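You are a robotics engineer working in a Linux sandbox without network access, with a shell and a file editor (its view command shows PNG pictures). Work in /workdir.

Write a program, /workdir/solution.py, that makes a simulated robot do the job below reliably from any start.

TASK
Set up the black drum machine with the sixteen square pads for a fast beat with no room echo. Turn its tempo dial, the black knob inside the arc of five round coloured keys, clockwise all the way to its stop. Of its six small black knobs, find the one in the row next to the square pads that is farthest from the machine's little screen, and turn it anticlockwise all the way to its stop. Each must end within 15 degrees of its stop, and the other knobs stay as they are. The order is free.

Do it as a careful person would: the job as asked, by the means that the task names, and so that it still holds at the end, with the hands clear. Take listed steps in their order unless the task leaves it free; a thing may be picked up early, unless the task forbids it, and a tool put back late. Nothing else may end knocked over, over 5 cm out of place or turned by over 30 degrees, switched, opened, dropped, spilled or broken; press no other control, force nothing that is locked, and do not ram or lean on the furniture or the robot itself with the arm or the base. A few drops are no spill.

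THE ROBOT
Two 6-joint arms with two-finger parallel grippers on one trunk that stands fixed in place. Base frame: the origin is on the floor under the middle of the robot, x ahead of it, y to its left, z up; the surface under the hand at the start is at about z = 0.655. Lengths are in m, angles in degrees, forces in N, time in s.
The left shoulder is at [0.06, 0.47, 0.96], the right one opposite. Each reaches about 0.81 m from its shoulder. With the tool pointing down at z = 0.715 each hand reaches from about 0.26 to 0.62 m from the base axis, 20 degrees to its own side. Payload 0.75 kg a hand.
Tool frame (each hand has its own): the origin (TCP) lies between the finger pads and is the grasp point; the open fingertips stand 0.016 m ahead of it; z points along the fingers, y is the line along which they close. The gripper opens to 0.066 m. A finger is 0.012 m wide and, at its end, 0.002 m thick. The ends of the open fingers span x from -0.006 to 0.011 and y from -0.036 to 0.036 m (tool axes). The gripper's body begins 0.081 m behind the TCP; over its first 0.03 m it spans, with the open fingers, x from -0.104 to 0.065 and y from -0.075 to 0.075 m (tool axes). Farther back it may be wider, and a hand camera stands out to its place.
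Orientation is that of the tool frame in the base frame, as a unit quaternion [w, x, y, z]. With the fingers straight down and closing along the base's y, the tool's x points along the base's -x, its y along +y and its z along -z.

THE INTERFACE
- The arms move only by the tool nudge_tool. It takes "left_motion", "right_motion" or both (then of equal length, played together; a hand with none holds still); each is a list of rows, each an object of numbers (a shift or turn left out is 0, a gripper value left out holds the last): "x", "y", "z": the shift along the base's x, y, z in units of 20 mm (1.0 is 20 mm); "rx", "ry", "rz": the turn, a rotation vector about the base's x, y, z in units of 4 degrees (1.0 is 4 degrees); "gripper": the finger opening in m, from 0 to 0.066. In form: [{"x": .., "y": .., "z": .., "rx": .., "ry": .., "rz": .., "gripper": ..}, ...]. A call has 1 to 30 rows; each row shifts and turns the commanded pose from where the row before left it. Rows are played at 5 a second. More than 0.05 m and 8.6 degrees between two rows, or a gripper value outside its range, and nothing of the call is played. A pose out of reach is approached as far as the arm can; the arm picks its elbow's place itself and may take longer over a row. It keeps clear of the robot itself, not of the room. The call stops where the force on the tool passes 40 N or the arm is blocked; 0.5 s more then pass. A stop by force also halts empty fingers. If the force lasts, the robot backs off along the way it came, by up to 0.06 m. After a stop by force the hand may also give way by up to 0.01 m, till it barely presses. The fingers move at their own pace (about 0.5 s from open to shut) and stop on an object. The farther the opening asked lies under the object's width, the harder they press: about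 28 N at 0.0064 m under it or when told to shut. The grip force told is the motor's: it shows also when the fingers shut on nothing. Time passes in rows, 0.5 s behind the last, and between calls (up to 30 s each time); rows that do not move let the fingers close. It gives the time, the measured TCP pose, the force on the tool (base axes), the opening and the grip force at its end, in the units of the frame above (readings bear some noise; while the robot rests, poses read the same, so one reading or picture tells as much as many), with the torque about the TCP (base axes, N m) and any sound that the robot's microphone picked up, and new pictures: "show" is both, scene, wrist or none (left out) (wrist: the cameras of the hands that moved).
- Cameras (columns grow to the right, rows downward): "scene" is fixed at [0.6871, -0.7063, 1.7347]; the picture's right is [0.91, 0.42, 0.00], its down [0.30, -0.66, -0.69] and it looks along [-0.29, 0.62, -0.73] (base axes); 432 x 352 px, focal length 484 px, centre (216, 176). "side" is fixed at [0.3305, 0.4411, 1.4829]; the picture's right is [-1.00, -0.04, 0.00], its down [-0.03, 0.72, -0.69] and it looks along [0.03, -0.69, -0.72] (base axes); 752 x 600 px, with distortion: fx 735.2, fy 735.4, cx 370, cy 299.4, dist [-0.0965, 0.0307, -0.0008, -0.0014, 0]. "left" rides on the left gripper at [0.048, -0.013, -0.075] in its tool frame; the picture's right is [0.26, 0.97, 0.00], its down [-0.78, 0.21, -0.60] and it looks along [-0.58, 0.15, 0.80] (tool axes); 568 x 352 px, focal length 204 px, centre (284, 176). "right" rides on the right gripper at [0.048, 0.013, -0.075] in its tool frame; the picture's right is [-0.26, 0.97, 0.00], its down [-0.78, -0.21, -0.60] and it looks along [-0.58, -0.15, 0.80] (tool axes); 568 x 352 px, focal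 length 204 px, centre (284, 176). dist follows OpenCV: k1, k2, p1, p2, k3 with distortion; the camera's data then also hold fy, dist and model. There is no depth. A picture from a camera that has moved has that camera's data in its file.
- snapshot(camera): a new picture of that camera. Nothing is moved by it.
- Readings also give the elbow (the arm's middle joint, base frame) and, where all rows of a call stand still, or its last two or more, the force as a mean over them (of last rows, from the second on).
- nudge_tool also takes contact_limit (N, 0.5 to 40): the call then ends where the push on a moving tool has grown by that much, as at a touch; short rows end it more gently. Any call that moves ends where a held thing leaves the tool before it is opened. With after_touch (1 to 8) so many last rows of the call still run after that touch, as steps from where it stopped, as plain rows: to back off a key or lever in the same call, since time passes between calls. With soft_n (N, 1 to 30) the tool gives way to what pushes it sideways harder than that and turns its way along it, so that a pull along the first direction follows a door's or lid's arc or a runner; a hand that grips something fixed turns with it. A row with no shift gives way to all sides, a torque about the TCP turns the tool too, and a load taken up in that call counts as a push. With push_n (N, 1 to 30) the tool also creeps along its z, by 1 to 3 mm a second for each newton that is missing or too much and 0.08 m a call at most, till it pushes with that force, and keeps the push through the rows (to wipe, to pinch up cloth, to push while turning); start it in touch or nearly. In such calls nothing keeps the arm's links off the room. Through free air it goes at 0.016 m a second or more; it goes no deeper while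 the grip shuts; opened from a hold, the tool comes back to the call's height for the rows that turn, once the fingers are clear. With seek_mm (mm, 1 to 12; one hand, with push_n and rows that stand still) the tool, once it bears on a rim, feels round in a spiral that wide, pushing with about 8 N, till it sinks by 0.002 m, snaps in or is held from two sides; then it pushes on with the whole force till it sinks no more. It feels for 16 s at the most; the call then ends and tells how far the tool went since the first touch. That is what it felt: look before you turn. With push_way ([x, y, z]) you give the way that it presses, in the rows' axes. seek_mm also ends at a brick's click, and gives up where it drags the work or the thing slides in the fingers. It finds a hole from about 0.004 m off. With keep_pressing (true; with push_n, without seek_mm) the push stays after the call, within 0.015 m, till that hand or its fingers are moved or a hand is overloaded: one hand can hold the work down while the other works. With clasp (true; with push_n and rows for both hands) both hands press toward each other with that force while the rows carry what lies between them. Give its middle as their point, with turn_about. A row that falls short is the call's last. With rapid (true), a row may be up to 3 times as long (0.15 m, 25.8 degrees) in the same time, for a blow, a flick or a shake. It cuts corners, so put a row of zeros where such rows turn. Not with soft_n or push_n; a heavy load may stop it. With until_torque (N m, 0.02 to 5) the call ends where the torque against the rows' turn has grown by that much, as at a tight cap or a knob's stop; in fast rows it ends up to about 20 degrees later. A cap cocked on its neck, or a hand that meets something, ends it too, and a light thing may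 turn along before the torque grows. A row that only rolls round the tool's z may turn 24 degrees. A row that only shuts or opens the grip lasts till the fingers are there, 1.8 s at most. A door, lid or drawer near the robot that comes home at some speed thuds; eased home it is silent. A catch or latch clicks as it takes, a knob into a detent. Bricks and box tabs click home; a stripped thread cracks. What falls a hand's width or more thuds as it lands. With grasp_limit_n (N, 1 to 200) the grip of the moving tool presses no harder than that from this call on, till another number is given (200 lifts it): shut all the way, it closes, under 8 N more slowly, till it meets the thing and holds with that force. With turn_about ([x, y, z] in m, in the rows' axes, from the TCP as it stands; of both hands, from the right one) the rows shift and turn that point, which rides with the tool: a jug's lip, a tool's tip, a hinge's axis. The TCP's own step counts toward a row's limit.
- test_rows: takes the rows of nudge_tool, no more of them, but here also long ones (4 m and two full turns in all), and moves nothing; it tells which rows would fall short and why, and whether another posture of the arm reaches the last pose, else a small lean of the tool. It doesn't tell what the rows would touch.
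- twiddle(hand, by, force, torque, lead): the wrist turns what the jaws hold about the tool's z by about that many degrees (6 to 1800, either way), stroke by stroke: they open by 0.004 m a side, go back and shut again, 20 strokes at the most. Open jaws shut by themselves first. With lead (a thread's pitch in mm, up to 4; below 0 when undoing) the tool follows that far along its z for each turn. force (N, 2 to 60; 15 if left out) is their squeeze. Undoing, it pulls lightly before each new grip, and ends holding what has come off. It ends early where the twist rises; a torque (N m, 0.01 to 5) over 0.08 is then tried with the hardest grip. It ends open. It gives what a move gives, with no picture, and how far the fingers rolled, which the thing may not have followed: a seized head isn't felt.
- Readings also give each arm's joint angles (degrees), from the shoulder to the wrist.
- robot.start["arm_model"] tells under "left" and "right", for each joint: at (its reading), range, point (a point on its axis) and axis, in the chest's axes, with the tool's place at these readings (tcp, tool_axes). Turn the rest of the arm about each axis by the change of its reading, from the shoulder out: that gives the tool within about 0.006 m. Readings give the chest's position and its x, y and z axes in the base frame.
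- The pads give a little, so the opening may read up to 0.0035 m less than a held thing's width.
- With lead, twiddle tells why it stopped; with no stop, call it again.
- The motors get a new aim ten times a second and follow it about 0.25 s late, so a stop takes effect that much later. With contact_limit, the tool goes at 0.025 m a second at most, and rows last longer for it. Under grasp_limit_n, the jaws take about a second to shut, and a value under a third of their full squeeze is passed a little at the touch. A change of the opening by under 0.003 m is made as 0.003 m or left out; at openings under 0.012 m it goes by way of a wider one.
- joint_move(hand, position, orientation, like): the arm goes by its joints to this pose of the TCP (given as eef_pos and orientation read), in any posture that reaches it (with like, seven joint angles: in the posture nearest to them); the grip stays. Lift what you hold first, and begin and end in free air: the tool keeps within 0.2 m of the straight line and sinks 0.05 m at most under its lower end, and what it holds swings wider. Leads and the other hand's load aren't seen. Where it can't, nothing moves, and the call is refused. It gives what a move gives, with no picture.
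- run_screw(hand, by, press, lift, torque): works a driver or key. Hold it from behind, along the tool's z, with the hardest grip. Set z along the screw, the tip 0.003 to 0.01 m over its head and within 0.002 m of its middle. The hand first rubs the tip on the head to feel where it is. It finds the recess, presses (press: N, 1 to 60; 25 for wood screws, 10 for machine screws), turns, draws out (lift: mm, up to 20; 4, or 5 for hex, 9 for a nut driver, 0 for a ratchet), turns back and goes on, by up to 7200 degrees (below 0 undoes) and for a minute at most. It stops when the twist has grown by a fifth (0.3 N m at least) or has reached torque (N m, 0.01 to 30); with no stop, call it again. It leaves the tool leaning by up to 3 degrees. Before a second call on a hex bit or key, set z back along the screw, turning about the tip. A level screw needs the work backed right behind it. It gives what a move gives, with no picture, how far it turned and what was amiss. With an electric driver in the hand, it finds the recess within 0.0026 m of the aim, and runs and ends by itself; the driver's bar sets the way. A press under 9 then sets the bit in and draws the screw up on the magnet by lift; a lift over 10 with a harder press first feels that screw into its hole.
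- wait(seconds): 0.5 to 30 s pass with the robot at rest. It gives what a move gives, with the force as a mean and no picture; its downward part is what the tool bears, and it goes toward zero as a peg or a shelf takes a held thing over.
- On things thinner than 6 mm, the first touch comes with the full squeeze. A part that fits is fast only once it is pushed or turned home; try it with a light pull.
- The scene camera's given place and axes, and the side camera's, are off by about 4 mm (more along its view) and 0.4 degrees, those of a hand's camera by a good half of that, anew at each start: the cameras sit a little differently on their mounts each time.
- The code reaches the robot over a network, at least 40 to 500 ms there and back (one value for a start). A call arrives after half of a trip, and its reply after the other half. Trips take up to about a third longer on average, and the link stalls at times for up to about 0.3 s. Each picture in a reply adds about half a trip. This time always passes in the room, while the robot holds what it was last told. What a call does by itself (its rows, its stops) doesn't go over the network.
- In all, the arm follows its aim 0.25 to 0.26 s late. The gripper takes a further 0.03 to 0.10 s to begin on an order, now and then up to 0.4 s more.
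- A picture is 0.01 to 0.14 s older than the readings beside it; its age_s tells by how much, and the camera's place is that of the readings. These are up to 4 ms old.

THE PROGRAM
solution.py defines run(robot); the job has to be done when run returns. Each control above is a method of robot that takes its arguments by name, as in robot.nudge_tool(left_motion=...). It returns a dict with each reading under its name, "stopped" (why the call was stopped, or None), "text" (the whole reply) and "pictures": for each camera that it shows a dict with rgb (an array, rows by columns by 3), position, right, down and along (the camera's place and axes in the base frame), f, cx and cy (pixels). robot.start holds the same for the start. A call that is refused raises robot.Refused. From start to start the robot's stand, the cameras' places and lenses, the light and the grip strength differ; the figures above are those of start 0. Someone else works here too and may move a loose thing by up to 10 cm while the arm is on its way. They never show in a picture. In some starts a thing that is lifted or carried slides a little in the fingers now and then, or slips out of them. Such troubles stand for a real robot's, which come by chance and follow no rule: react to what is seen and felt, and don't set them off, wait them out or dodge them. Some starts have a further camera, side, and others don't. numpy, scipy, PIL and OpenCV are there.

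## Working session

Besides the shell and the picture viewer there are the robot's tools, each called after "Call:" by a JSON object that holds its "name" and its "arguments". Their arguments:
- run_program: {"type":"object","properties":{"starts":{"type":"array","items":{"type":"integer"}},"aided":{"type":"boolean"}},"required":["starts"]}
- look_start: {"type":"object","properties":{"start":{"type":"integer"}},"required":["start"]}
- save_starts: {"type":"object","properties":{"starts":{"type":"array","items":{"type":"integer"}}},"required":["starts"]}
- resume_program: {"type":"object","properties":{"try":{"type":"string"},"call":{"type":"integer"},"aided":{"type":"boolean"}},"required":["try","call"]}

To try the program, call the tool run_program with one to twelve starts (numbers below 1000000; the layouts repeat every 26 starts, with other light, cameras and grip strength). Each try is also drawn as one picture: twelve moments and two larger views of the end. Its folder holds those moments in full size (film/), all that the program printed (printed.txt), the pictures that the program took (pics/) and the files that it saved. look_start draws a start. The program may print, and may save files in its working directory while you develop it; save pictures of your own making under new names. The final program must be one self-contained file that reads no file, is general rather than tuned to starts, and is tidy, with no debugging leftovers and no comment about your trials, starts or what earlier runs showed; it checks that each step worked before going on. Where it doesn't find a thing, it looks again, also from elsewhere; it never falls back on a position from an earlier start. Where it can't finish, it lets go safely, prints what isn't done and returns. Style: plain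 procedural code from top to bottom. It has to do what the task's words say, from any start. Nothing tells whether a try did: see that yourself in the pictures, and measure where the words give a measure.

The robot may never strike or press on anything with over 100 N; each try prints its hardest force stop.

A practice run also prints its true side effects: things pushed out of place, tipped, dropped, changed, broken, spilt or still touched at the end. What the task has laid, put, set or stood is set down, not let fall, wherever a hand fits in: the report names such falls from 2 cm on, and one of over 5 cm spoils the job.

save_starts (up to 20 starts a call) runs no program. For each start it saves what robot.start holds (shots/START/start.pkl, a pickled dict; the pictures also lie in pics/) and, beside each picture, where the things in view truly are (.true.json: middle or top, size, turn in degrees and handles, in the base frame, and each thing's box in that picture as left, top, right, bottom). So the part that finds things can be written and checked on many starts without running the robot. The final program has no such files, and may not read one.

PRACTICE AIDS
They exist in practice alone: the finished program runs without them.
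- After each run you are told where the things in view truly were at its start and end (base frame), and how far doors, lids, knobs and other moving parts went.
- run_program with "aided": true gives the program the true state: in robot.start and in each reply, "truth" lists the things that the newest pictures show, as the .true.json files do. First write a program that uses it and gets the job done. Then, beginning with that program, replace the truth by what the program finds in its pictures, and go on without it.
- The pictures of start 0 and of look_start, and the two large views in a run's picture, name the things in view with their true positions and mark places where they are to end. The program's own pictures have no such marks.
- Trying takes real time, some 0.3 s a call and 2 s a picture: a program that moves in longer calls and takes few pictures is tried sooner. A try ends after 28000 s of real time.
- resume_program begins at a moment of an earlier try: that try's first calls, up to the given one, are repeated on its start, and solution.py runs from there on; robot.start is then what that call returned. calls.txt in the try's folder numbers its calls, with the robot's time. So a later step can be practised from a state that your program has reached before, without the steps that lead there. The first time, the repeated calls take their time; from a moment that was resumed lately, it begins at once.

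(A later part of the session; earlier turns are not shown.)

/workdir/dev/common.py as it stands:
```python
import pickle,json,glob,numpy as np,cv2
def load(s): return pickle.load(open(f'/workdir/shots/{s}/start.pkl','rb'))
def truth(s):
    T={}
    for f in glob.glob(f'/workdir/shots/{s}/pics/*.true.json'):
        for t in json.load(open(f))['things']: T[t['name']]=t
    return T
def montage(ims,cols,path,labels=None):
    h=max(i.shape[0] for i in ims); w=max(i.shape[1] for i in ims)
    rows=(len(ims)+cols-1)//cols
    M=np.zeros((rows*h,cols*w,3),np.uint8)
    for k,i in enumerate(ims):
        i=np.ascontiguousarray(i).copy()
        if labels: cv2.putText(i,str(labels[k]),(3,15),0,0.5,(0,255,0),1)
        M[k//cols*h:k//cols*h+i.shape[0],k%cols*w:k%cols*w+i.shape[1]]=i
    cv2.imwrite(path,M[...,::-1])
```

View /workdir/dev/m_scene.png

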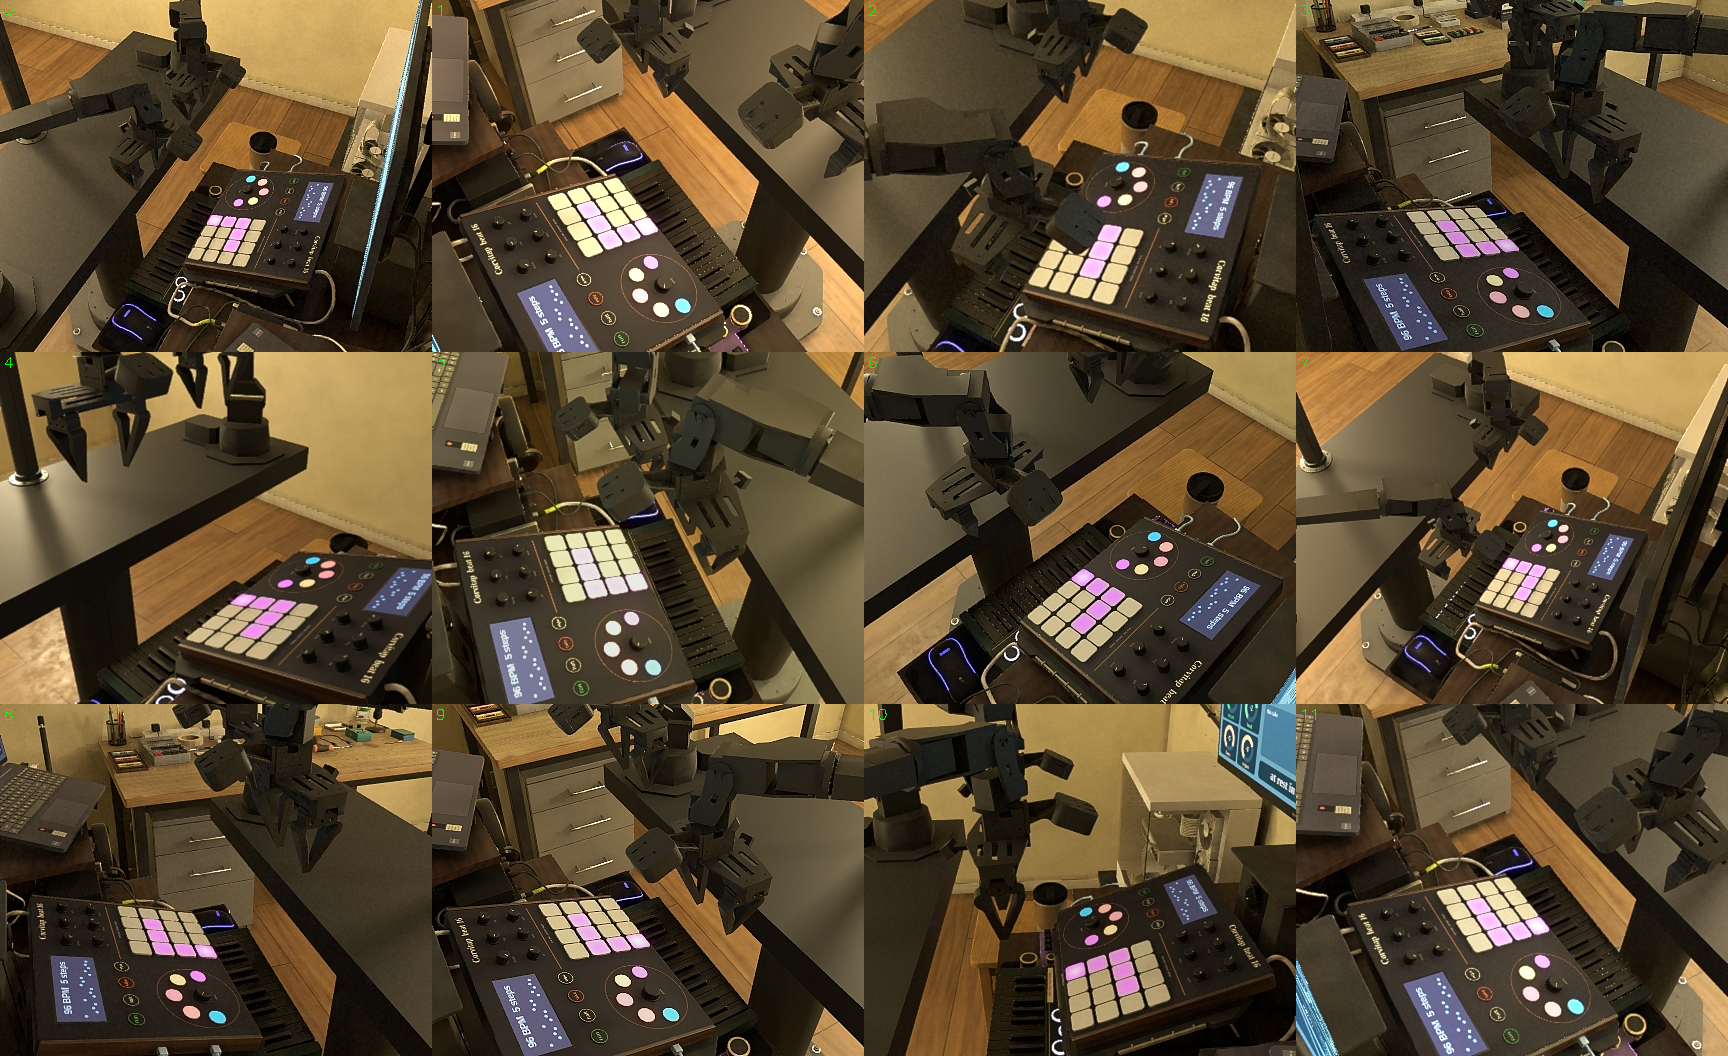

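View /workdir/dev/m_left.png

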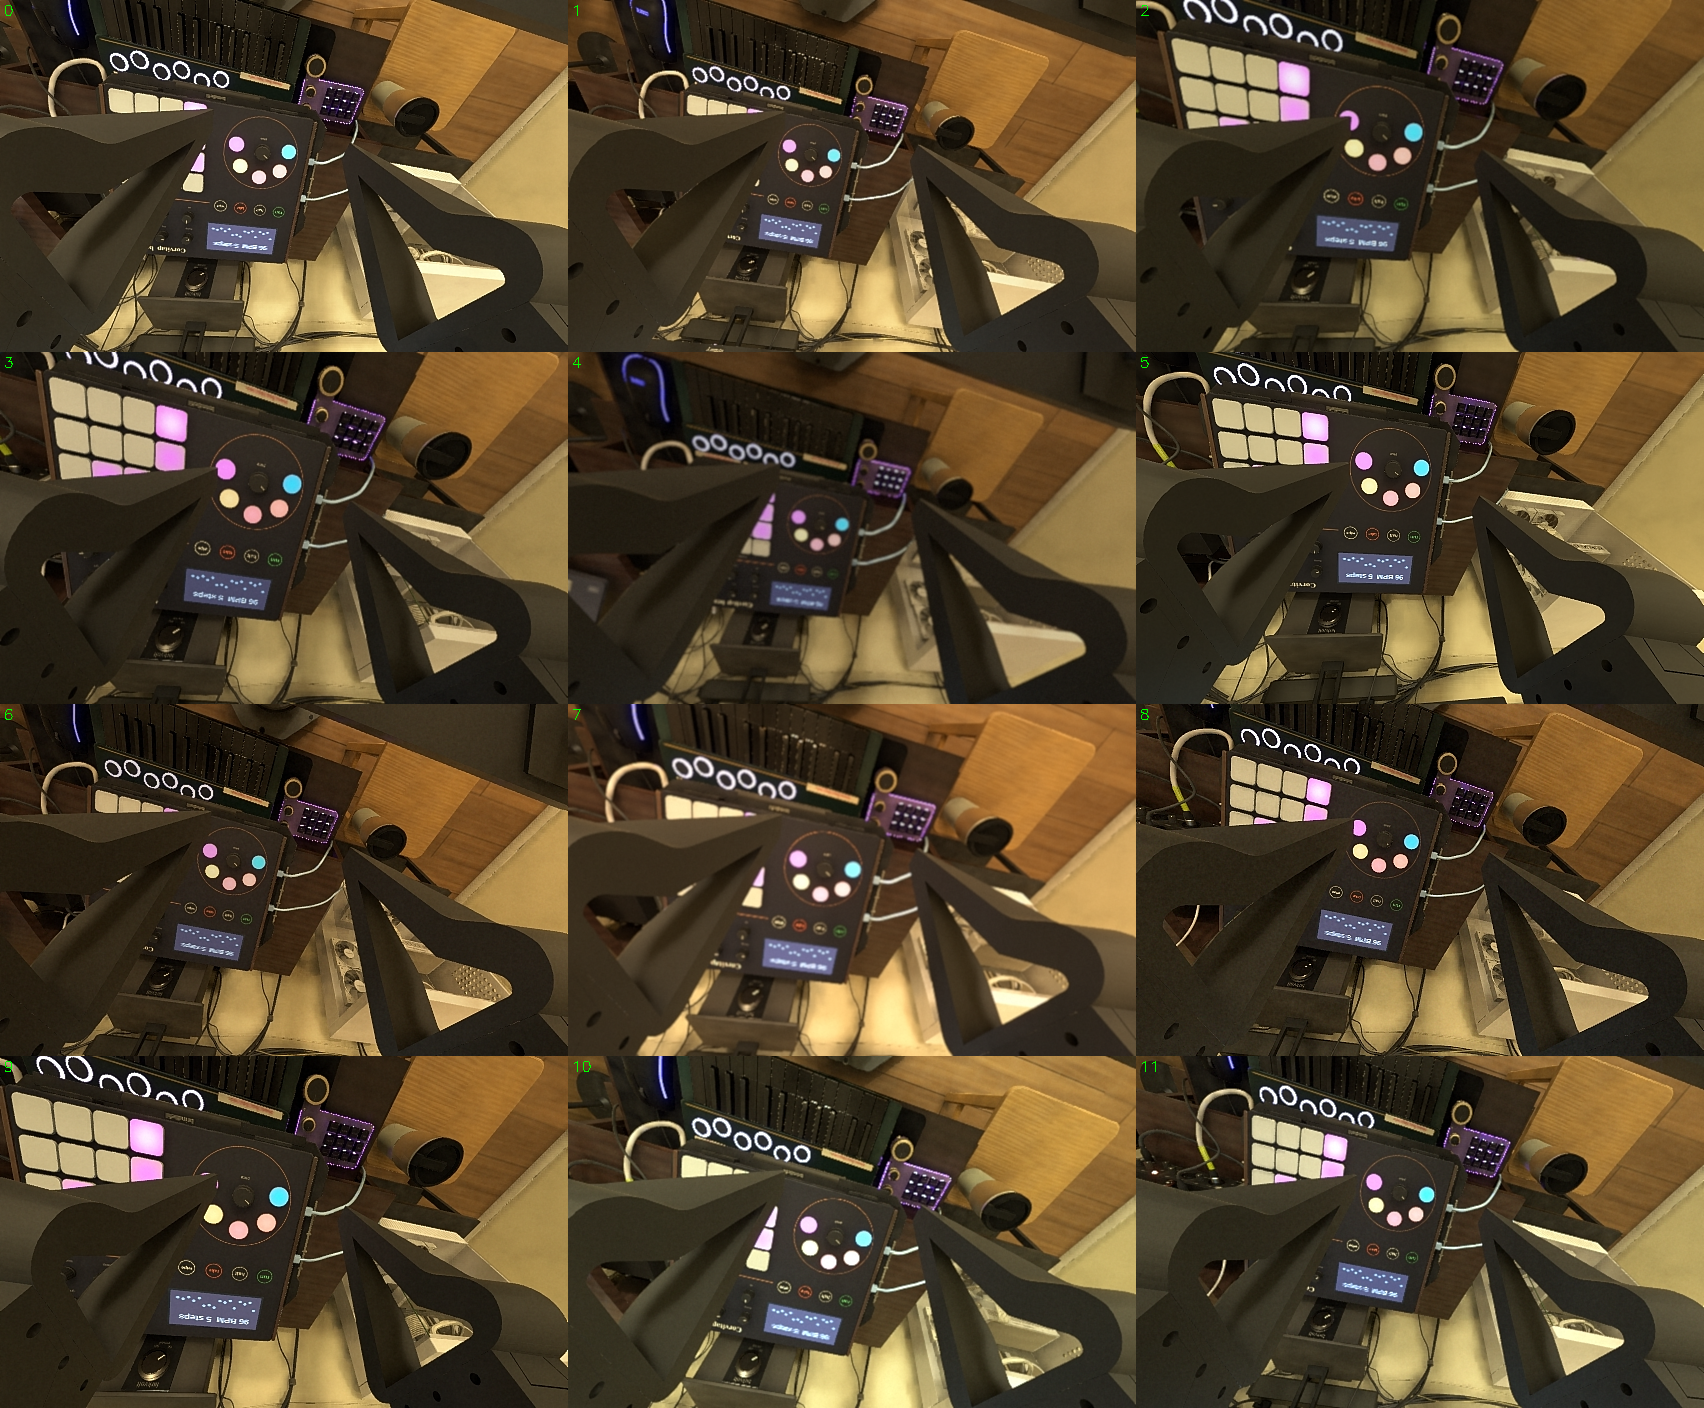

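```bash
cd /workdir/dev; python3 -c "
from common import *
seen={}
for s in range(40):
    T=truth(s)
    for n,t in T.items():
        if n not in seen and abs(T['tempo dial']['pivot'][1]-0.12)<.002 and T['tempo dial']['pivot'][0]<.43: seen[n]=t
for n in sorted(seen): print({k:v for k,v in seen[n].items() if k not in('box','shut_open','moves','now','axis')})
"
```

```text
{'name': 'cooling stand', 'centre': [0.497, 0.041, 0.804], 'size': [0.387, 0.295, 0.112], 'yaw': -90.0, 'tilt': 0, 'foot_top_z': [0.748, 0.86]}
{'name': 'drum pad eight', 'centre': [0.421, -0.096, 0.82], 'handles': [[0.42, -0.096, 0.822]]}
{'name': 'drum pad eleven', 'centre': [0.456, -0.06, 0.833], 'handles': [[0.455, -0.06, 0.835]]}
{'name': 'drum pad fifteen', 'centre': [0.492, -0.059, 0.845], 'handles': [[0.492, -0.059, 0.847]]}
{'name': 'drum pad five', 'centre': [0.418, 0.009, 0.82], 'handles': [[0.417, 0.009, 0.822]]}
{'name': 'drum pad four', 'centre': [0.384, -0.097, 0.807], 'handles': [[0.384, -0.097, 0.809]]}
{'name': 'drum pad fourteen', 'centre': [0.491, -0.024, 0.845], 'handles': [[0.491, -0.024, 0.847]]}
{'name': 'drum pad nine', 'centre': [0.454, 0.01, 0.833], 'handles': [[0.454, 0.01, 0.835]]}
{'name': 'drum pad one', 'centre': [0.382, 0.008, 0.807], 'handles': [[0.381, 0.008, 0.809]]}
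{'name': 'drum pad seven', 'centre': [0.42, -0.061, 0.82], 'handles': [[0.419, -0.061, 0.822]]}
{'name': 'drum pad six', 'centre': [0.419, -0.026, 0.82], 'handles': [[0.418, -0.026, 0.822]]}
{'name': 'drum pad sixteen', 'centre': [0.493, -0.095, 0.845], 'handles': [[0.492, -0.095, 0.847]]}
{'name': 'drum pad ten', 'centre': [0.455, -0.025, 0.833], 'handles': [[0.454, -0.025, 0.835]]}
{'name': 'drum pad thirteen', 'centre': [0.491, 0.011, 0.845], 'handles': [[0.49, 0.011, 0.847]]}
{'name': 'drum pad three', 'centre': [0.383, -0.062, 0.807], 'handles': [[0.383, -0.062, 0.809]]}
{'name': 'drum pad twelve', 'centre': [0.457, -0.095, 0.833], 'handles': [[0.456, -0.095, 0.835]]}
{'name': 'drum pad two', 'centre': [0.383, -0.027, 0.807], 'handles': [[0.382, -0.027, 0.809]]}
{'name': 'groovebox', 'centre': [0.506, 0.046, 0.836], 'size': [0.343, 0.301, 0.027], 'yaw': -89.0, 'tilt': 19, 'foot_top_z': [0.773, 0.899]}
{'name': 'groovebox halt key', 'centre': [0.525, 0.133, 0.858], 'handles': [[0.525, 0.133, 0.859]]}
{'name': 'groovebox room knob', 'centre': [0.555, -0.083, 0.873], 'handles': [[0.554, -0.083, 0.874]], 'pivot': [0.557, -0.083, 0.866]}
{'name': 'groovebox run key', 'centre': [0.524, 0.169, 0.858], 'handles': [[0.524, 0.169, 0.859]]}
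{'name': 'groovebox take key', 'centre': [0.526, 0.097, 0.858], 'handles': [[0.526, 0.097, 0.859]]}
{'name': 'groovebox wipe key', 'centre': [0.527, 0.061, 0.858], 'handles': [[0.527, 0.061, 0.859]]}
{'name': 'tempo dial', 'centre': [0.42, 0.12, 0.826], 'handles': [[0.42, 0.12, 0.827]], 'pivot': [0.422, 0.12, 0.82]}
{'name': 'voice key five', 'centre': [0.415, 0.076, 0.819], 'handles': [[0.415, 0.076, 0.82]]}
{'name': 'voice key four', 'centre': [0.45, 0.087, 0.831], 'handles': [[0.449, 0.087, 0.833]]}
{'name': 'voice key one', 'centre': [0.413, 0.165, 0.819], 'handles': [[0.413, 0.165, 0.82]]}
{'name': 'voice key three', 'centre': [0.464, 0.122, 0.837], 'handles': [[0.464, 0.122, 0.838]]}
{'name': 'voice key two', 'centre': [0.448, 0.156, 0.831], 'handles': [[0.448, 0.156, 0.833]]}
```

```bash
cd /workdir/dev; python3 -c "
from common import *
from scipy.spatial.transform import Rotation as Ro
np.set_printoptions(precision=4,suppress=True,linewidth=200)
for s in range(8):
    d=load(s)
    for h in('left','right'):
        p=d['pictures'][h];q=d[h+'_orientation'];R=Ro.from_quat(q,scalar_first=True).as_matrix()
        print(s,h,R.T@(p['position']-d[h+'_eef_pos']),R.T@p['right'],R.T@p['along'],p['f'],p['cx'],p['cy'],p.get('dist'),p['rgb'].shape)
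print([ (load(s)['pictures']['left']['f'],load(s)['pictures']['right']['f']) for s in range(40)])
print([ (load(s)['pictures']['scene']['f'],load(s)['pictures']['scene'].get('dist')) for s in range(10)])
ims=[cv2.resize((255*(load(s)['pictures'][h]['rgb']/255.)**0.6).astype(np.uint8),None,fx=1.5,fy=1.5,interpolation=cv2.INTER_CUBIC) for s in (0,9) for h in ('left','right')]
montage(ims,2,'m.png')
"
```

```text
0 left [ 0.0488 -0.0125 -0.0754] [0.2574 0.9663 0.    ] [-0.577   0.1537  0.8022] 204.3 284.0 176.0 None (352, 568, 3)
0 right [ 0.0469  0.0118 -0.0748] [-0.2554  0.9668 -0.0002] [-0.5776 -0.1524  0.802 ] 204.3 284.0 176.0 None (352, 568, 3)
1 left [ 0.0466 -0.0124 -0.0752] [0.2563 0.9666 0.0009] [-0.5763  0.152   0.8031] 204.3 284.0 176.0 None (352, 568, 3)
1 right [ 0.0487  0.0131 -0.0749] [-0.2556  0.9668  0.0023] [-0.5765 -0.1544  0.8025] 204.3 284.0 176.0 None (352, 568, 3)
2 left [ 0.0477 -0.0119 -0.0751] [ 0.2567  0.9665 -0.0008] [-0.575   0.1534  0.8036] 204.3 284.0 176.0 None (352, 568, 3)
2 right [ 0.0483  0.0122 -0.0753] [-0.2559  0.9668  0.0027] [-0.5755 -0.1546  0.8031] 204.3 284.0 176.0 None (352, 568, 3)
3 left [ 0.0482 -0.0119 -0.0753] [ 0.2569  0.9665 -0.0016] [-0.5755  0.1543  0.8031] 204.3 284.0 176.0 None (352, 568, 3)
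3 right [ 0.0481  0.0122 -0.0751] [-0.2563  0.9665 -0.0018] [-0.5781 -0.1517  0.8017] 204.3 284.0 176.0 None (352, 568, 3)
4 left [ 0.0487 -0.0126 -0.0754] [ 0.2547  0.9671 -0.0008] [-0.5759  0.1523  0.8032] 204.3 284.0 176.0 None (352, 568, 3)
4 right [ 0.047   0.0121 -0.0752] [-0.2565  0.9666  0.0004] [-0.5758 -0.1532  0.8031] 204.3 284.0 176.0 None (352, 568, 3)
5 left [ 0.0473 -0.012  -0.0753] [0.257  0.9664 0.0005] [-0.5763  0.1528  0.8028] 204.3 284.0 176.0 None (352, 568, 3)
5 right [ 0.0484  0.0123 -0.0748] [-0.2567  0.9665  0.0007] [-0.5774 -0.1538  0.8018] 204.3 284.0 176.0 None (352, 568, 3)
6 left [ 0.0488 -0.0129 -0.0753] [ 0.2552  0.967  -0.0012] [-0.5771  0.1534  0.8021] 204.3 284.0 176.0 None (352, 568, 3)
6 right [ 0.0471  0.0122 -0.0749] [-0.2561  0.9667 -0.0014] [-0.5768 -0.1515  0.8027] 204.3 284.0 176.0 None (352, 568, 3)
7 left [ 0.047  -0.0119 -0.0753] [0.2563 0.9666 0.0008] [-0.5767  0.1523  0.8026] 204.3 284.0 176.0 None (352, 568, 3)
7 right [ 0.0487  0.0129 -0.0749] [-0.2548  0.9669  0.0012] [-0.5772 -0.1531  0.8021] 204.3 284.0 176.0 None (352, 568, 3)
[(204.3, 204.3), (204.3, 204.3), (204.3, 204.3), (204.3, 204.3), (204.3, 204.3), (204.3, 204.3), (204.3, 204.3), (204.3, 204.3), (204.3, 204.3), (204.3, 204.3), (204.3, 204.3), (204.3, 204.3), (204.3, 204.3), (204.3, 204.3), (204.3, 204.3), (204.3, 204.3), (204.3, 204.3), (204.3, 204.3), (204.3, 204.3), (204.3, 204.3), (204.3, 204.3), (204.3, 204.3), (204.3, 204.3), (204.3, 204.3), (204.3, 204.3), (204.3, 204.3), (204.3, 204.3), (204.3, 204.3), (204.3, 204.3), (204.3, 204.3), (204.3, 204.3), (204.3, 204.3), (204.3, 204.3), (204.3, 204.3), (204.3, 204.3), (204.3, 204.3), (204.3, 204.3), (204.3, 204.3), (204.3, 204.3), (204.3, 204.3)]
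[(483.6, None), (483.6, None), (483.6, None), (483.6, None), (483.6, None), (483.6, None), (458.0, None), (483.6, None), (483.6, None), (483.6, None)]
```

View /workdir/dev/m.png

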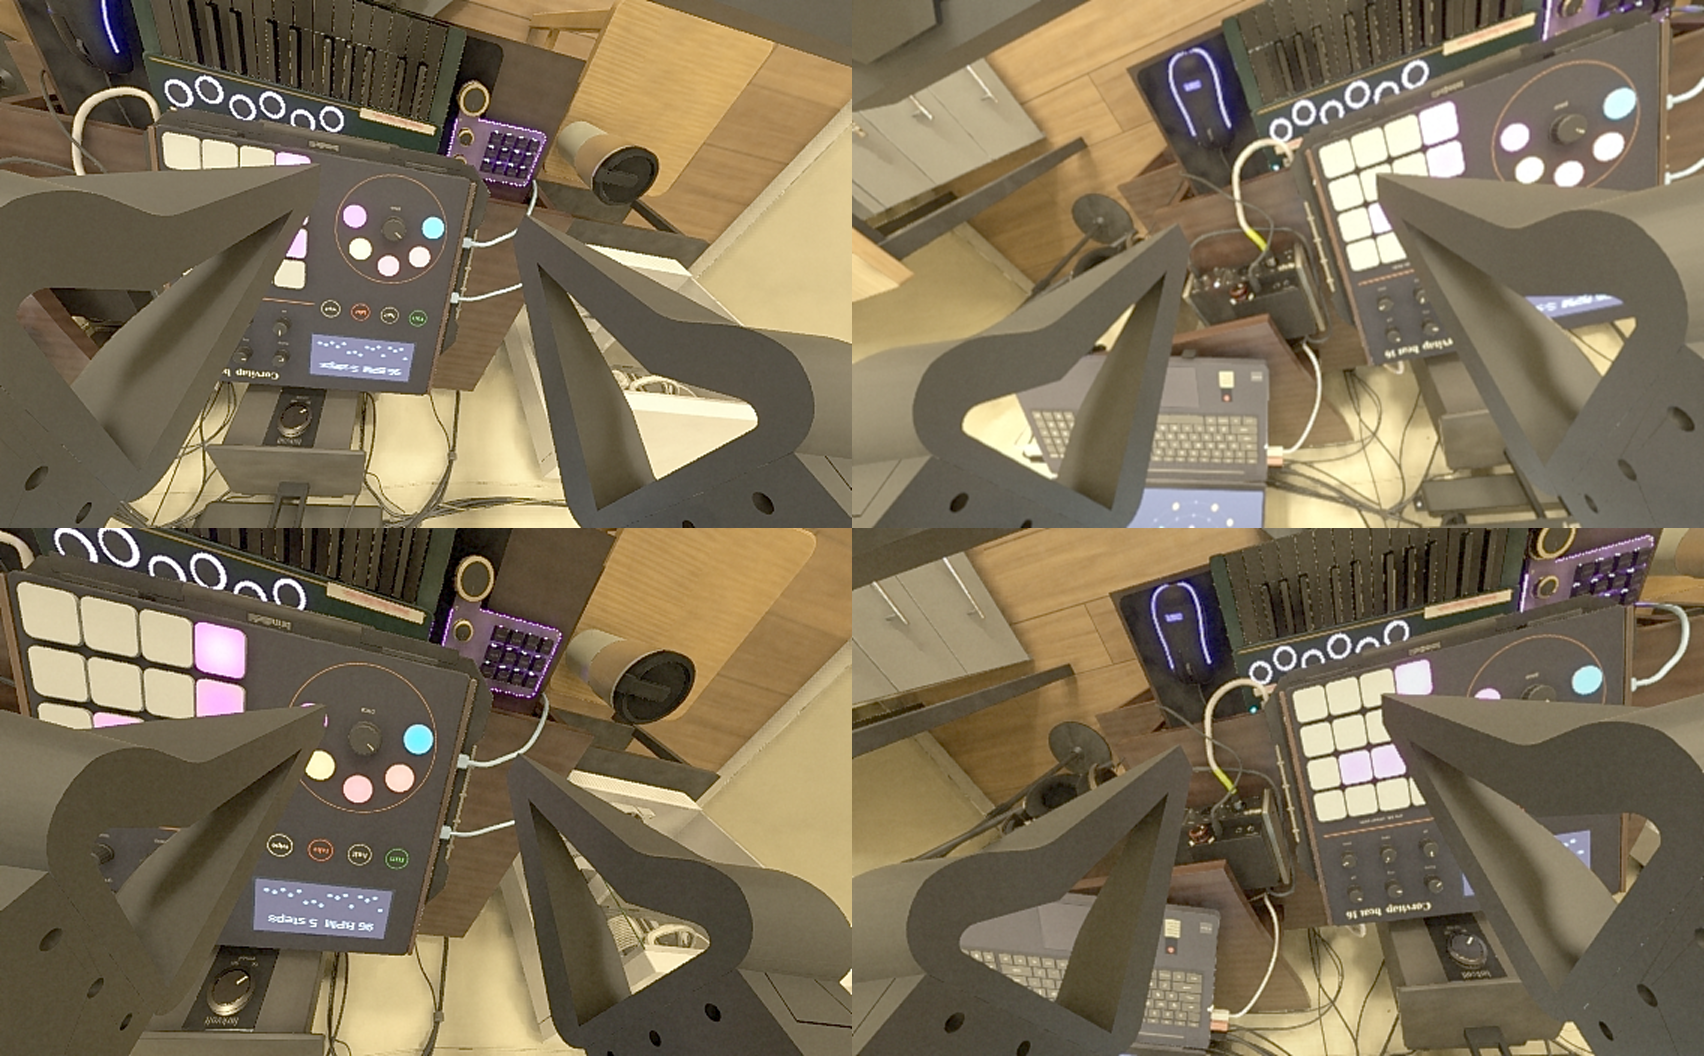

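```bash
cd /workdir; cat > solution.py <<'E'
import pickle, numpy as np
from scipy.spatial.transform import Rotation as Ro
LOG=[]
def pose(r,h): return np.array(r[h+'_eef_pos']), Ro.from_quat(r[h+'_orientation'],scalar_first=True).as_matrix()
def move(robot,h,dp,rv,g=None,show='wrist',tag=''):
    n=int(max(1,np.ceil(np.linalg.norm(dp)/0.025),np.ceil(np.degrees(np.linalg.norm(rv))/8)))
    row=dict(zip(('x','y','z','rx','ry','rz'),[float(v) for v in np.r_[dp/0.02,np.degrees(rv)/4]/n]))
    if g is not None: row['gripper']=g
    r=robot.nudge_tool(**{h+'_motion':[row]*n+[{'x':0}]*2},show=show)
    LOG.append((h,tag,r))
    return r
def run(robot):
    r=robot.start; LOG.append(('', 'start', r))
    print(type(r['truth']), str(r['truth'])[:600])
    tr=r['truth']; tr=tr['things'] if isinstance(tr,dict) and 'things' in tr else tr
    T={t['name']:t for t in tr}
    for h,name in (('left','tempo dial'),('right','groovebox room knob')):
        k=T[name]; z=np.array(k['axis']); z/=np.linalg.norm(z); c=np.array(k['centre'])
        y=np.array([0,1.,0]); y-=z*(y@z); y/=np.linalg.norm(y); R0=np.c_[np.cross(y,z),y,z]
        cp,cR=pose(r,h); p0,Rs=cp,cR
        for hgt,roll,g in [(0.14,0,.066),(0.14,0,.04),(0.14,0,.02),(0.14,0,0.0),(0.09,0,.066),(0.055,0,.066),(0.055,0,.04),(0.07,60,.04),(0.07,110,.04),(0.07,-45,.04),(0.07,-100,.04)]+([(0.07,-170,.04)] if h=='right' else [(0.07,170,.04)])+[(0.12,0,.066)]:
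            p=c-z*hgt; R=R0@Ro.from_euler('z',roll,degrees=True).as_matrix()
            r=move(robot,h,p-cp,Ro.from_matrix(R@cR.T).as_rotvec(),g,tag=(hgt,roll,g)); cp,cR=p,R
            mp,mR=pose(r,h)
            print(h,hgt,roll,g,r['time'],r['stopped'],np.round((mp-p)*1000,1),np.round(Ro.from_matrix(mR@R.T).as_rotvec(degrees=True),1),r[h+'_force'],r[h+'_ft_torque'],r[h+'_width'],r[h+'_joint angles'])
        r=move(robot,h,p0-cp,Ro.from_matrix(Rs@cR.T).as_rotvec(),show='none')
    print(r['text'])
    pickle.dump(LOG,open('log.pkl','wb'))
E
```

```text
(no output)
```

Call:
{"name": "run_program", "arguments": {"starts": [0,1], "aided": true}}

```text
start 0: the program ran to its end; ended at 62 s after 28 calls; force stops 0; side effects: none; picture: runs/003_start0/film.png
truly, at the start (base frame, m): tempo dial middle [0.42, 0.07, 0.826], turned to 81.0 degrees (shut 0.0, open 270.0); groovebox room knob middle [0.555, -0.133, 0.873], turned to 210.0 degrees (shut 0.0, open 270.0); voice key one middle [0.413, 0.115, 0.819], slid to -0.0 (shut 0.0, open 0.002); voice key five middle [0.415, 0.026, 0.819], slid to -0.0 (shut 0.0, open 0.002); voice key two middle [0.448, 0.106, 0.831], slid to -0.0 (shut 0.0, open 0.002); voice key four middle [0.45, 0.037, 0.831], slid to -0.0 (shut 0.0, open 0.002); voice key three middle [0.464, 0.071, 0.837], slid to -0.0 (shut 0.0, open 0.002); drum pad four middle [0.384, -0.147, 0.807], slid to -0.0 (shut 0.0, open 0.002); drum pad eight middle [0.421, -0.146, 0.82], slid to -0.0 (shut 0.0, open 0.002); drum pad one middle [0.382, -0.042, 0.807], slid to -0.0 (shut 0.0, open 0.002); drum pad three middle [0.383, -0.112, 0.807], slid to -0.0 (shut 0.0, open 0.002); drum pad twelve middle [0.457, -0.145, 0.833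], slid to -0.0 (shut 0.0, open 0.002); drum pad seven middle [0.42, -0.111, 0.82], slid to -0.0 (shut 0.0, open 0.002); drum pad five middle [0.418, -0.041, 0.82], slid to -0.0 (shut 0.0, open 0.002); drum pad eleven middle [0.456, -0.11, 0.833], slid to -0.0 (shut 0.0, open 0.002); drum pad nine middle [0.454, -0.04, 0.833], slid to -0.0 (shut 0.0, open 0.002)
truly, at the end (base frame, m): tempo dial middle [0.42, 0.07, 0.826], turned to 81.0 degrees (shut 0.0, open 270.0); groovebox room knob middle [0.555, -0.133, 0.873], turned to 210.0 degrees (shut 0.0, open 270.0); voice key one middle [0.413, 0.115, 0.819], slid to -0.0 (shut 0.0, open 0.002); voice key five middle [0.415, 0.026, 0.819], slid to -0.0 (shut 0.0, open 0.002); voice key two middle [0.448, 0.106, 0.831], slid to -0.0 (shut 0.0, open 0.002); voice key four middle [0.45, 0.037, 0.831], slid to -0.0 (shut 0.0, open 0.002); voice key three middle [0.464, 0.071, 0.837], slid to -0.0 (shut 0.0, open 0.002); drum pad one middle [0.382, -0.042, 0.807], slid to -0.0 (shut 0.0, open 0.002); drum pad five middle [0.418, -0.041, 0.82], slid to -0.0 (shut 0.0, open 0.002); drum pad nine middle [0.454, -0.04, 0.833], slid to -0.0 (shut 0.0, open 0.002); drum pad two middle [0.383, -0.077, 0.807], slid to -0.0 (shut 0.0, open 0.002); drum pad six middle [0.419, -0.076, 0.82], slid to -0.0 (shut 0.0, open 0.002); groovebox halt key middle [0.525, 0.083, 0.858], slid to -0.0 (shut 0.0, open 0.002); groovebox take key middle [0.526, 0.047, 0.858], slid to -0.0 (shut 0.0, open 0.002); drum pad thirteen middle [0.491, -0.039, 0.845], slid to -0.0 (shut 0.0, open 0.002); groovebox run key middle [0.524, 0.119, 0.858], slid to -0.0 (shut 0.0, open 0.002)
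truly, parts that move: tempo dial turns from 0 (shut) to 270 (open) degrees: 81 at the start, 81 to 81 on the way, 81 at the end; groovebox room knob turns from 0 (shut) to 270 (open) degrees: 210 at the start, 210 to 210 on the way, 210 at the end; voice key one slides from 0 (shut) to 2 (open) mm: -0 at the start, -0 to -0 on the way, -0 at the end; voice key five slides from 0 (shut) to 2 (open) mm: -0 at the start, -0 to -0 on the way, -0 at the end; voice key two slides from 0 (shut) to 2 (open) mm: -0 at the start, -0 to -0 on the way, -0 at the end; voice key four slides from 0 (shut) to 2 (open) mm: -0 at the start, -0 to -0 on the way, -0 at the end; voice key three slides from 0 (shut) to 2 (open) mm: -0 at the start, -0 to -0 on the way, -0 at the end; drum pad four slides from 0 (shut) to 2 (open) mm: -0 at the start, -0 to -0 on the way, -0 at the end
e [-2.6 -1.5  0.3] [-0.1  0.1  0.4] [-6.6, -5.5, 0.6] [-0.19, 0.43, -0.08] 0.0201 [41.1, 30.8, 0.0, 57.9, -12.3, 76.5, 41.9]
right 0.14 0 0.0 34.3 None [-2.5 -1.5  0.3] [-0.1  0.1  0.4] [-10.8, -10.6, -3.4] [0.21, -0.03, 0.02] 0.0 [41.1, 30.8, 0.0, 57.9, -12.3, 76.5, 41.9]
right 0.09 0 0.066 35.6 None [-1.7 -0.1  3.8] [ 0.4 -0.2  0.5] [3.5, 3.6, 6.3] [-0.36, 0.3, -0.08] 0.066 [39.9, 34.3, 0.0, 60.3, -12.2, 69.8, 41.9]
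right 0.055 0 0.066 37.0 None [-2.3  0.6  3.9] [ 0.4 -0.1  0.7] [2.5, 2.0, 5.6] [-0.32, 0.32, -0.05] 0.066 [39.2, 37.5, 0.0, 61.1, -12.2, 66.0, 41.9]
right 0.055 0 0.04 38.4 None [-2.5  0.1  0.3] [0.2 0.2 0.4] [-0.2, 0.2, 3.2] [-0.01, 0.2, -0.07] 0.0399 [39.2, 37.8, 0.0, 61.0, -12.2, 66.1, 42.2]
right 0.07 60 0.04 41.0 None [ -2.2  -3.8 -15.1] [-1.7  0.8  0. ] [-7.8, -7.6, -5.8] [0.21, -0.34, 0.1] 0.0399 [39.6, 37.8, 0.0, 61.2, -13.6, 67.7, 102.9]
right 0.07 110 0.04 43.4 None [-2.2 -3.1 -8.4] [-1.9  0.8 -0.3] [-11.9, -11.7, -5.0] [0.28, -0.29, 0.15] 0.0399 [39.7, 37.8, 0.0, 60.0, -13.6, 69.2, 153.0]
right 0.07 -45 0.04 48.4 None [ -3.7  -1.  -15. ] [-0.4  1.7  0.1] [0.4, 1.4, -2.8] [0.01, 0.12, -0.09] 0.0399 [39.4, 37.8, 0.0, 61.1, -11.8, 67.6, -2.6]
right 0.07 -100 0.04 50.8 None [ -4.4  -1.2 -10.9] [-0.4  2.2  0.1] [-12.1, -9.8, -5.7] [0.16, -0.35, 0.07] 0.0399 [39.3, 37.7, 0.0, 60.3, -11.4, 68.8, -58.0]
right 0.07 -170 0.04 53.6 None [-1.7 -2.6 -2.2] [-1.   1.8 -0.6] [-8.2, -8.1, -0.8] [-0.09, 0.12, -0.09] 0.0399 [39.3, 38.0, 0.0, 58.3, -12.1, 70.7, -127.7]
right 0.12 0 0.066 59.0 None [ -0.4  -0.7 -22.8] [-1.   1.3  0.3] [20.6, 16.0, 1.9] [0.08, -0.04, 0.05] 0.066 [40.5, 34.1, 0.0, 60.1, -12.4, 72.4, 42.2]
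time: 62.0
left_eef_pos: [0.2991, 0.0727, 1.0005]
left_orientation: [-0.018, 0.825, -0.565, -0.023]
left_force: [3.1, -3.5, -0.2]
left_mean force: [2.39, -4.04, -0.76]
left_ft_torque: [-0.05, -0.04, -0.01]
left_width: 0.0658
left_finger_force: 0.0
left_joint angles: [59.3, 23.8, 0.0, 68.3, -0.7, 91.3, 170.5]
left_elbow: [0.15, 0.3189, 1.211]
right_eef_pos: [0.3059, -0.179, 1.0682]
right_orientation: [-0.005, -0.001, 1.0, -0.01]
right_force: [12.7, 13.8, 4.5]
right_mean force: [12.04, 12.89, 4.79]
right_ft_torque: [0.3, -0.37, 0.02]
right_width: 0.066
right_finger_force: 0.0
right_joint angles: [50.0, 5.0, 0.0, 82.3, -0.3, 93.9, 49.8]
right_elbow: [0.1151, -0.404, 1.254]
right joints allow a turn about the tool's z of: [120.0, -220.0]
chest position: [0.0002, 0.0001, 0.96]
chest axes: [[1.0, 0.0, 0.0], [0.0, 1.0, 0.0], [0.0, 0.0, 1.0]]

start 1: the program ran to its end; ended at 68 s after 28 calls; force stops 0; side effects: none; picture: runs/003_start1/film.png
truly, at the start (base frame, m): tempo dial middle [0.47, 0.12, 0.826], turned to 81.0 degrees (shut 0.0, open 270.0); groovebox room knob middle [0.605, -0.083, 0.873], turned to 210.0 degrees (shut 0.0, open 270.0); drum pad four middle [0.434, -0.097, 0.807], slid to -0.0 (shut 0.0, open 0.002); drum pad three middle [0.433, -0.062, 0.807], slid to -0.0 (shut 0.0, open 0.002); drum pad eight middle [0.471, -0.096, 0.82], slid to -0.0 (shut 0.0, open 0.002); drum pad seven middle [0.47, -0.061, 0.82], slid to -0.0 (shut 0.0, open 0.002); drum pad two middle [0.433, -0.027, 0.807], slid to -0.0 (shut 0.0, open 0.002); drum pad twelve middle [0.507, -0.095, 0.833], slid to -0.0 (shut 0.0, open 0.002); drum pad six middle [0.469, -0.026, 0.82], slid to -0.0 (shut 0.0, open 0.002); drum pad eleven middle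 [0.506, -0.06, 0.833], slid to -0.0 (shut 0.0, open 0.002); drum pad one middle [0.432, 0.009, 0.807], slid to -0.0 (shut 0.0, open 0.002); drum pad ten middle [0.505, -0.025, 0.833], slid to -0.0 (shut 0.0, open 0.002); drum pad five middle [0.468, 0.009, 0.82], slid to -0.0 (shut 0.0, open 0.002); drum pad sixteen middle [0.543, -0.094, 0.845], slid to -0.0 (shut 0.0, open 0.002); drum pad fifteen middle [0.542, -0.059, 0.845], slid to -0.0 (shut 0.0, open 0.002); drum pad nine middle [0.504, 0.01, 0.833], slid to -0.0 (shut 0.0, open 0.002)
truly, at the end (base frame, m): tempo dial middle [0.47, 0.12, 0.826], turned to 81.0 degrees (shut 0.0, open 270.0); groovebox room knob middle [0.605, -0.083, 0.873], turned to 210.0 degrees (shut 0.0, open 270.0); drum pad four middle [0.434, -0.097, 0.807], slid to -0.0 (shut 0.0, open 0.002); drum pad three middle [0.433, -0.062, 0.807], slid to -0.0 (shut 0.0, open 0.002); drum pad eight middle [0.471, -0.096, 0.82], slid to -0.0 (shut 0.0, open 0.002); drum pad two middle [0.433, -0.027, 0.807], slid to -0.0 (shut 0.0, open 0.002); drum pad seven middle [0.47, -0.061, 0.82], slid to -0.0 (shut 0.0, open 0.002); drum pad twelve middle [0.507, -0.095, 0.833], slid to -0.0 (shut 0.0, open 0.002); drum pad six middle [0.469, -0.026, 0.82], slid to -0.0 (shut 0.0, open 0.002); drum pad one middle [0.432, 0.009, 0.807], slid to -0.0 (shut 0.0, open 0.002); drum pad eleven middle [0.506, -0.06, 0.833], slid to -0.0 (shut 0.0, open 0.002); voice key one middle [0.463, 0.165, 0.819], slid to -0.0 (shut 0.0, open 0.002); drum pad five middle [0.468, 0.009, 0.82], slid to -0.0 (shut 0.0, open 0.002); drum pad ten middle [0.505, -0.025, 0.833], slid to -0.0 (shut 0.0, open 0.002); drum pad sixteen middle [0.543, -0.094, 0.845], slid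 to -0.0 (shut 0.0, open 0.002); voice key two middle [0.498, 0.156, 0.831], slid to -0.0 (shut 0.0, open 0.002)
truly, parts that move: tempo dial turns from 0 (shut) to 270 (open) degrees: 81 at the start, 81 to 81 on the way, 81 at the end; groovebox room knob turns from 0 (shut) to 270 (open) degrees: 210 at the start, 210 to 210 on the way, 210 at the end; drum pad four slides from 0 (shut) to 2 (open) mm: -0 at the start, -0 to -0 on the way, -0 at the end; drum pad three slides from 0 (shut) to 2 (open) mm: -0 at the start, -0 to -0 on the way, -0 at the end; drum pad eight slides from 0 (shut) to 2 (open) mm: -0 at the start, -0 to -0 on the way, -0 at the end; drum pad seven slides from 0 (shut) to 2 (open) mm: -0 at the start, -0 to -0 on the way, -0 at the end; drum pad two slides from 0 (shut) to 2 (open) mm: -0 at the start, -0 to -0 on the way, -0 at the end; drum pad twelve slides from 0 (shut) to 2 (open) mm: -0 at the start, -0 to -0 on the way, -0 at the end
.3] [0.3 2.8 0.4] [-5.1, -5.7, 0.3] [0.19, -0.02, 0.06] 0.0199 [42.8, 54.5, 0.0, 14.1, -10.6, 98.3, 39.6]
right 0.14 0 0.0 38.1 None [-32.1  -2.8  -1.3] [0.3 2.8 0.4] [-5.4, -4.1, 0.9] [0.1, 0.07, 0.03] 0.0 [42.8, 54.4, 0.0, 14.2, -10.6, 98.2, 39.5]
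right 0.09 0 0.066 39.7 None [-33.2  -4.  -24.4] [-1.4  4.2  0.3] [25.0, 23.0, 4.1] [-0.36, 0.26, -0.07] 0.0658 [41.8, 54.9, 0.0, 26.9, -10.6, 87.3, 40.7]
right 0.055 0 0.066 41.2 None [-32.3  -5.3  -0.2] [0.1 2.5 0.3] [5.3, 5.8, 5.9] [-0.37, 0.25, -0.08] 0.0658 [40.9, 55.0, 0.0, 28.8, -10.4, 83.0, 40.7]
right 0.055 0 0.04 42.8 None [-32.4  -5.4  -4.1] [-0.   2.7  0.3] [8.3, 7.8, 5.7] [-0.15, 0.39, -0.08] 0.0398 [40.9, 55.0, 0.0, 29.4, -10.4, 82.6, 40.7]
right 0.07 60 0.04 45.6 None [-30.3  -7.2 -25.1] [-0.3  2.8  0.9] [22.8, 20.0, 0.1] [-0.19, 0.04, 0.0] 0.0398 [40.9, 53.2, 0.0, 34.3, -10.5, 79.7, 100.6]
right 0.07 110 0.04 48.2 None [-30.3  -7.  -24.2] [-0.7  1.2  0.4] [28.0, 24.2, 1.8] [-0.18, 0.35, -0.07] 0.0398 [41.5, 51.8, 0.0, 37.2, -12.2, 77.4, 152.1]
right 0.07 -45 0.04 53.4 None [-29.6  -5.8  -1.1] [-1.3  2.8 -0.5] [-15.9, -15.6, -2.9] [0.37, -0.25, 0.08] 0.0398 [41.4, 58.5, 0.0, 19.4, -11.5, 90.2, -4.7]
right 0.07 -100 0.04 55.9 None [-29.7  -7.7 -22. ] [-3.7  2.8 -0.8] [-5.0, -5.2, -7.1] [0.21, -0.31, 0.09] 0.0398 [41.8, 58.6, 0.0, 23.2, -13.4, 87.8, -58.8]
right 0.07 -170 0.04 58.9 None [-30.4  -7.4 -24.1] [-2.9  0.9 -0.7] [11.4, 10.2, -2.2] [0.01, 0.16, -0.04] 0.0398 [42.1, 54.1, 0.0, 32.7, -14.1, 81.1, -127.1]
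right 0.12 0 0.066 64.5 None [-31.1  -4.2 -25. ] [-1.6  4.1  0.5] [23.8, 21.7, 3.9] [-0.36, 0.26, -0.08] 0.0658 [42.4, 54.0, 0.0, 23.3, -10.8, 91.8, 40.1]
time: 67.6
left_eef_pos: [0.3285, 0.1744, 1.0541]
left_orientation: [-0.012, 0.864, -0.504, -0.024]
left_force: [2.4, -3.6, 0.5]
left_mean force: [2.36, -3.15, -0.05]
left_ft_torque: [0.03, -0.07, -0.01]
left_width: 0.0661
left_finger_force: 0.1
left_joint angles: [48.0, 9.9, 0.0, 78.6, -0.5, 94.6, 167.4]
left_elbow: [0.134, 0.3882, 1.245]
right_eef_pos: [0.3059, -0.1271, 0.9929]
right_orientation: [-0.025, 0.001, 1.0, -0.012]
right_force: [10.4, 13.9, 0.9]
right_mean force: [10.68, 13.43, 0.84]
right_ft_torque: [0.29, -0.38, -0.03]
right_width: 0.0658
right_finger_force: 0.0
right_joint angles: [53.6, 15.0, 0.0, 83.1, 1.5, 84.8, 53.5]
right_elbow: [0.14, -0.3611, 1.2338]
right joints allow a turn about the tool's z of: [120.0, -220.0]
chest position: [-0.0001, -0.0, 0.9602]
chest axes: [[1.0, 0.0, 0.0], [0.0, 1.0, 0.0], [0.0, 0.0, 1.0]]
```

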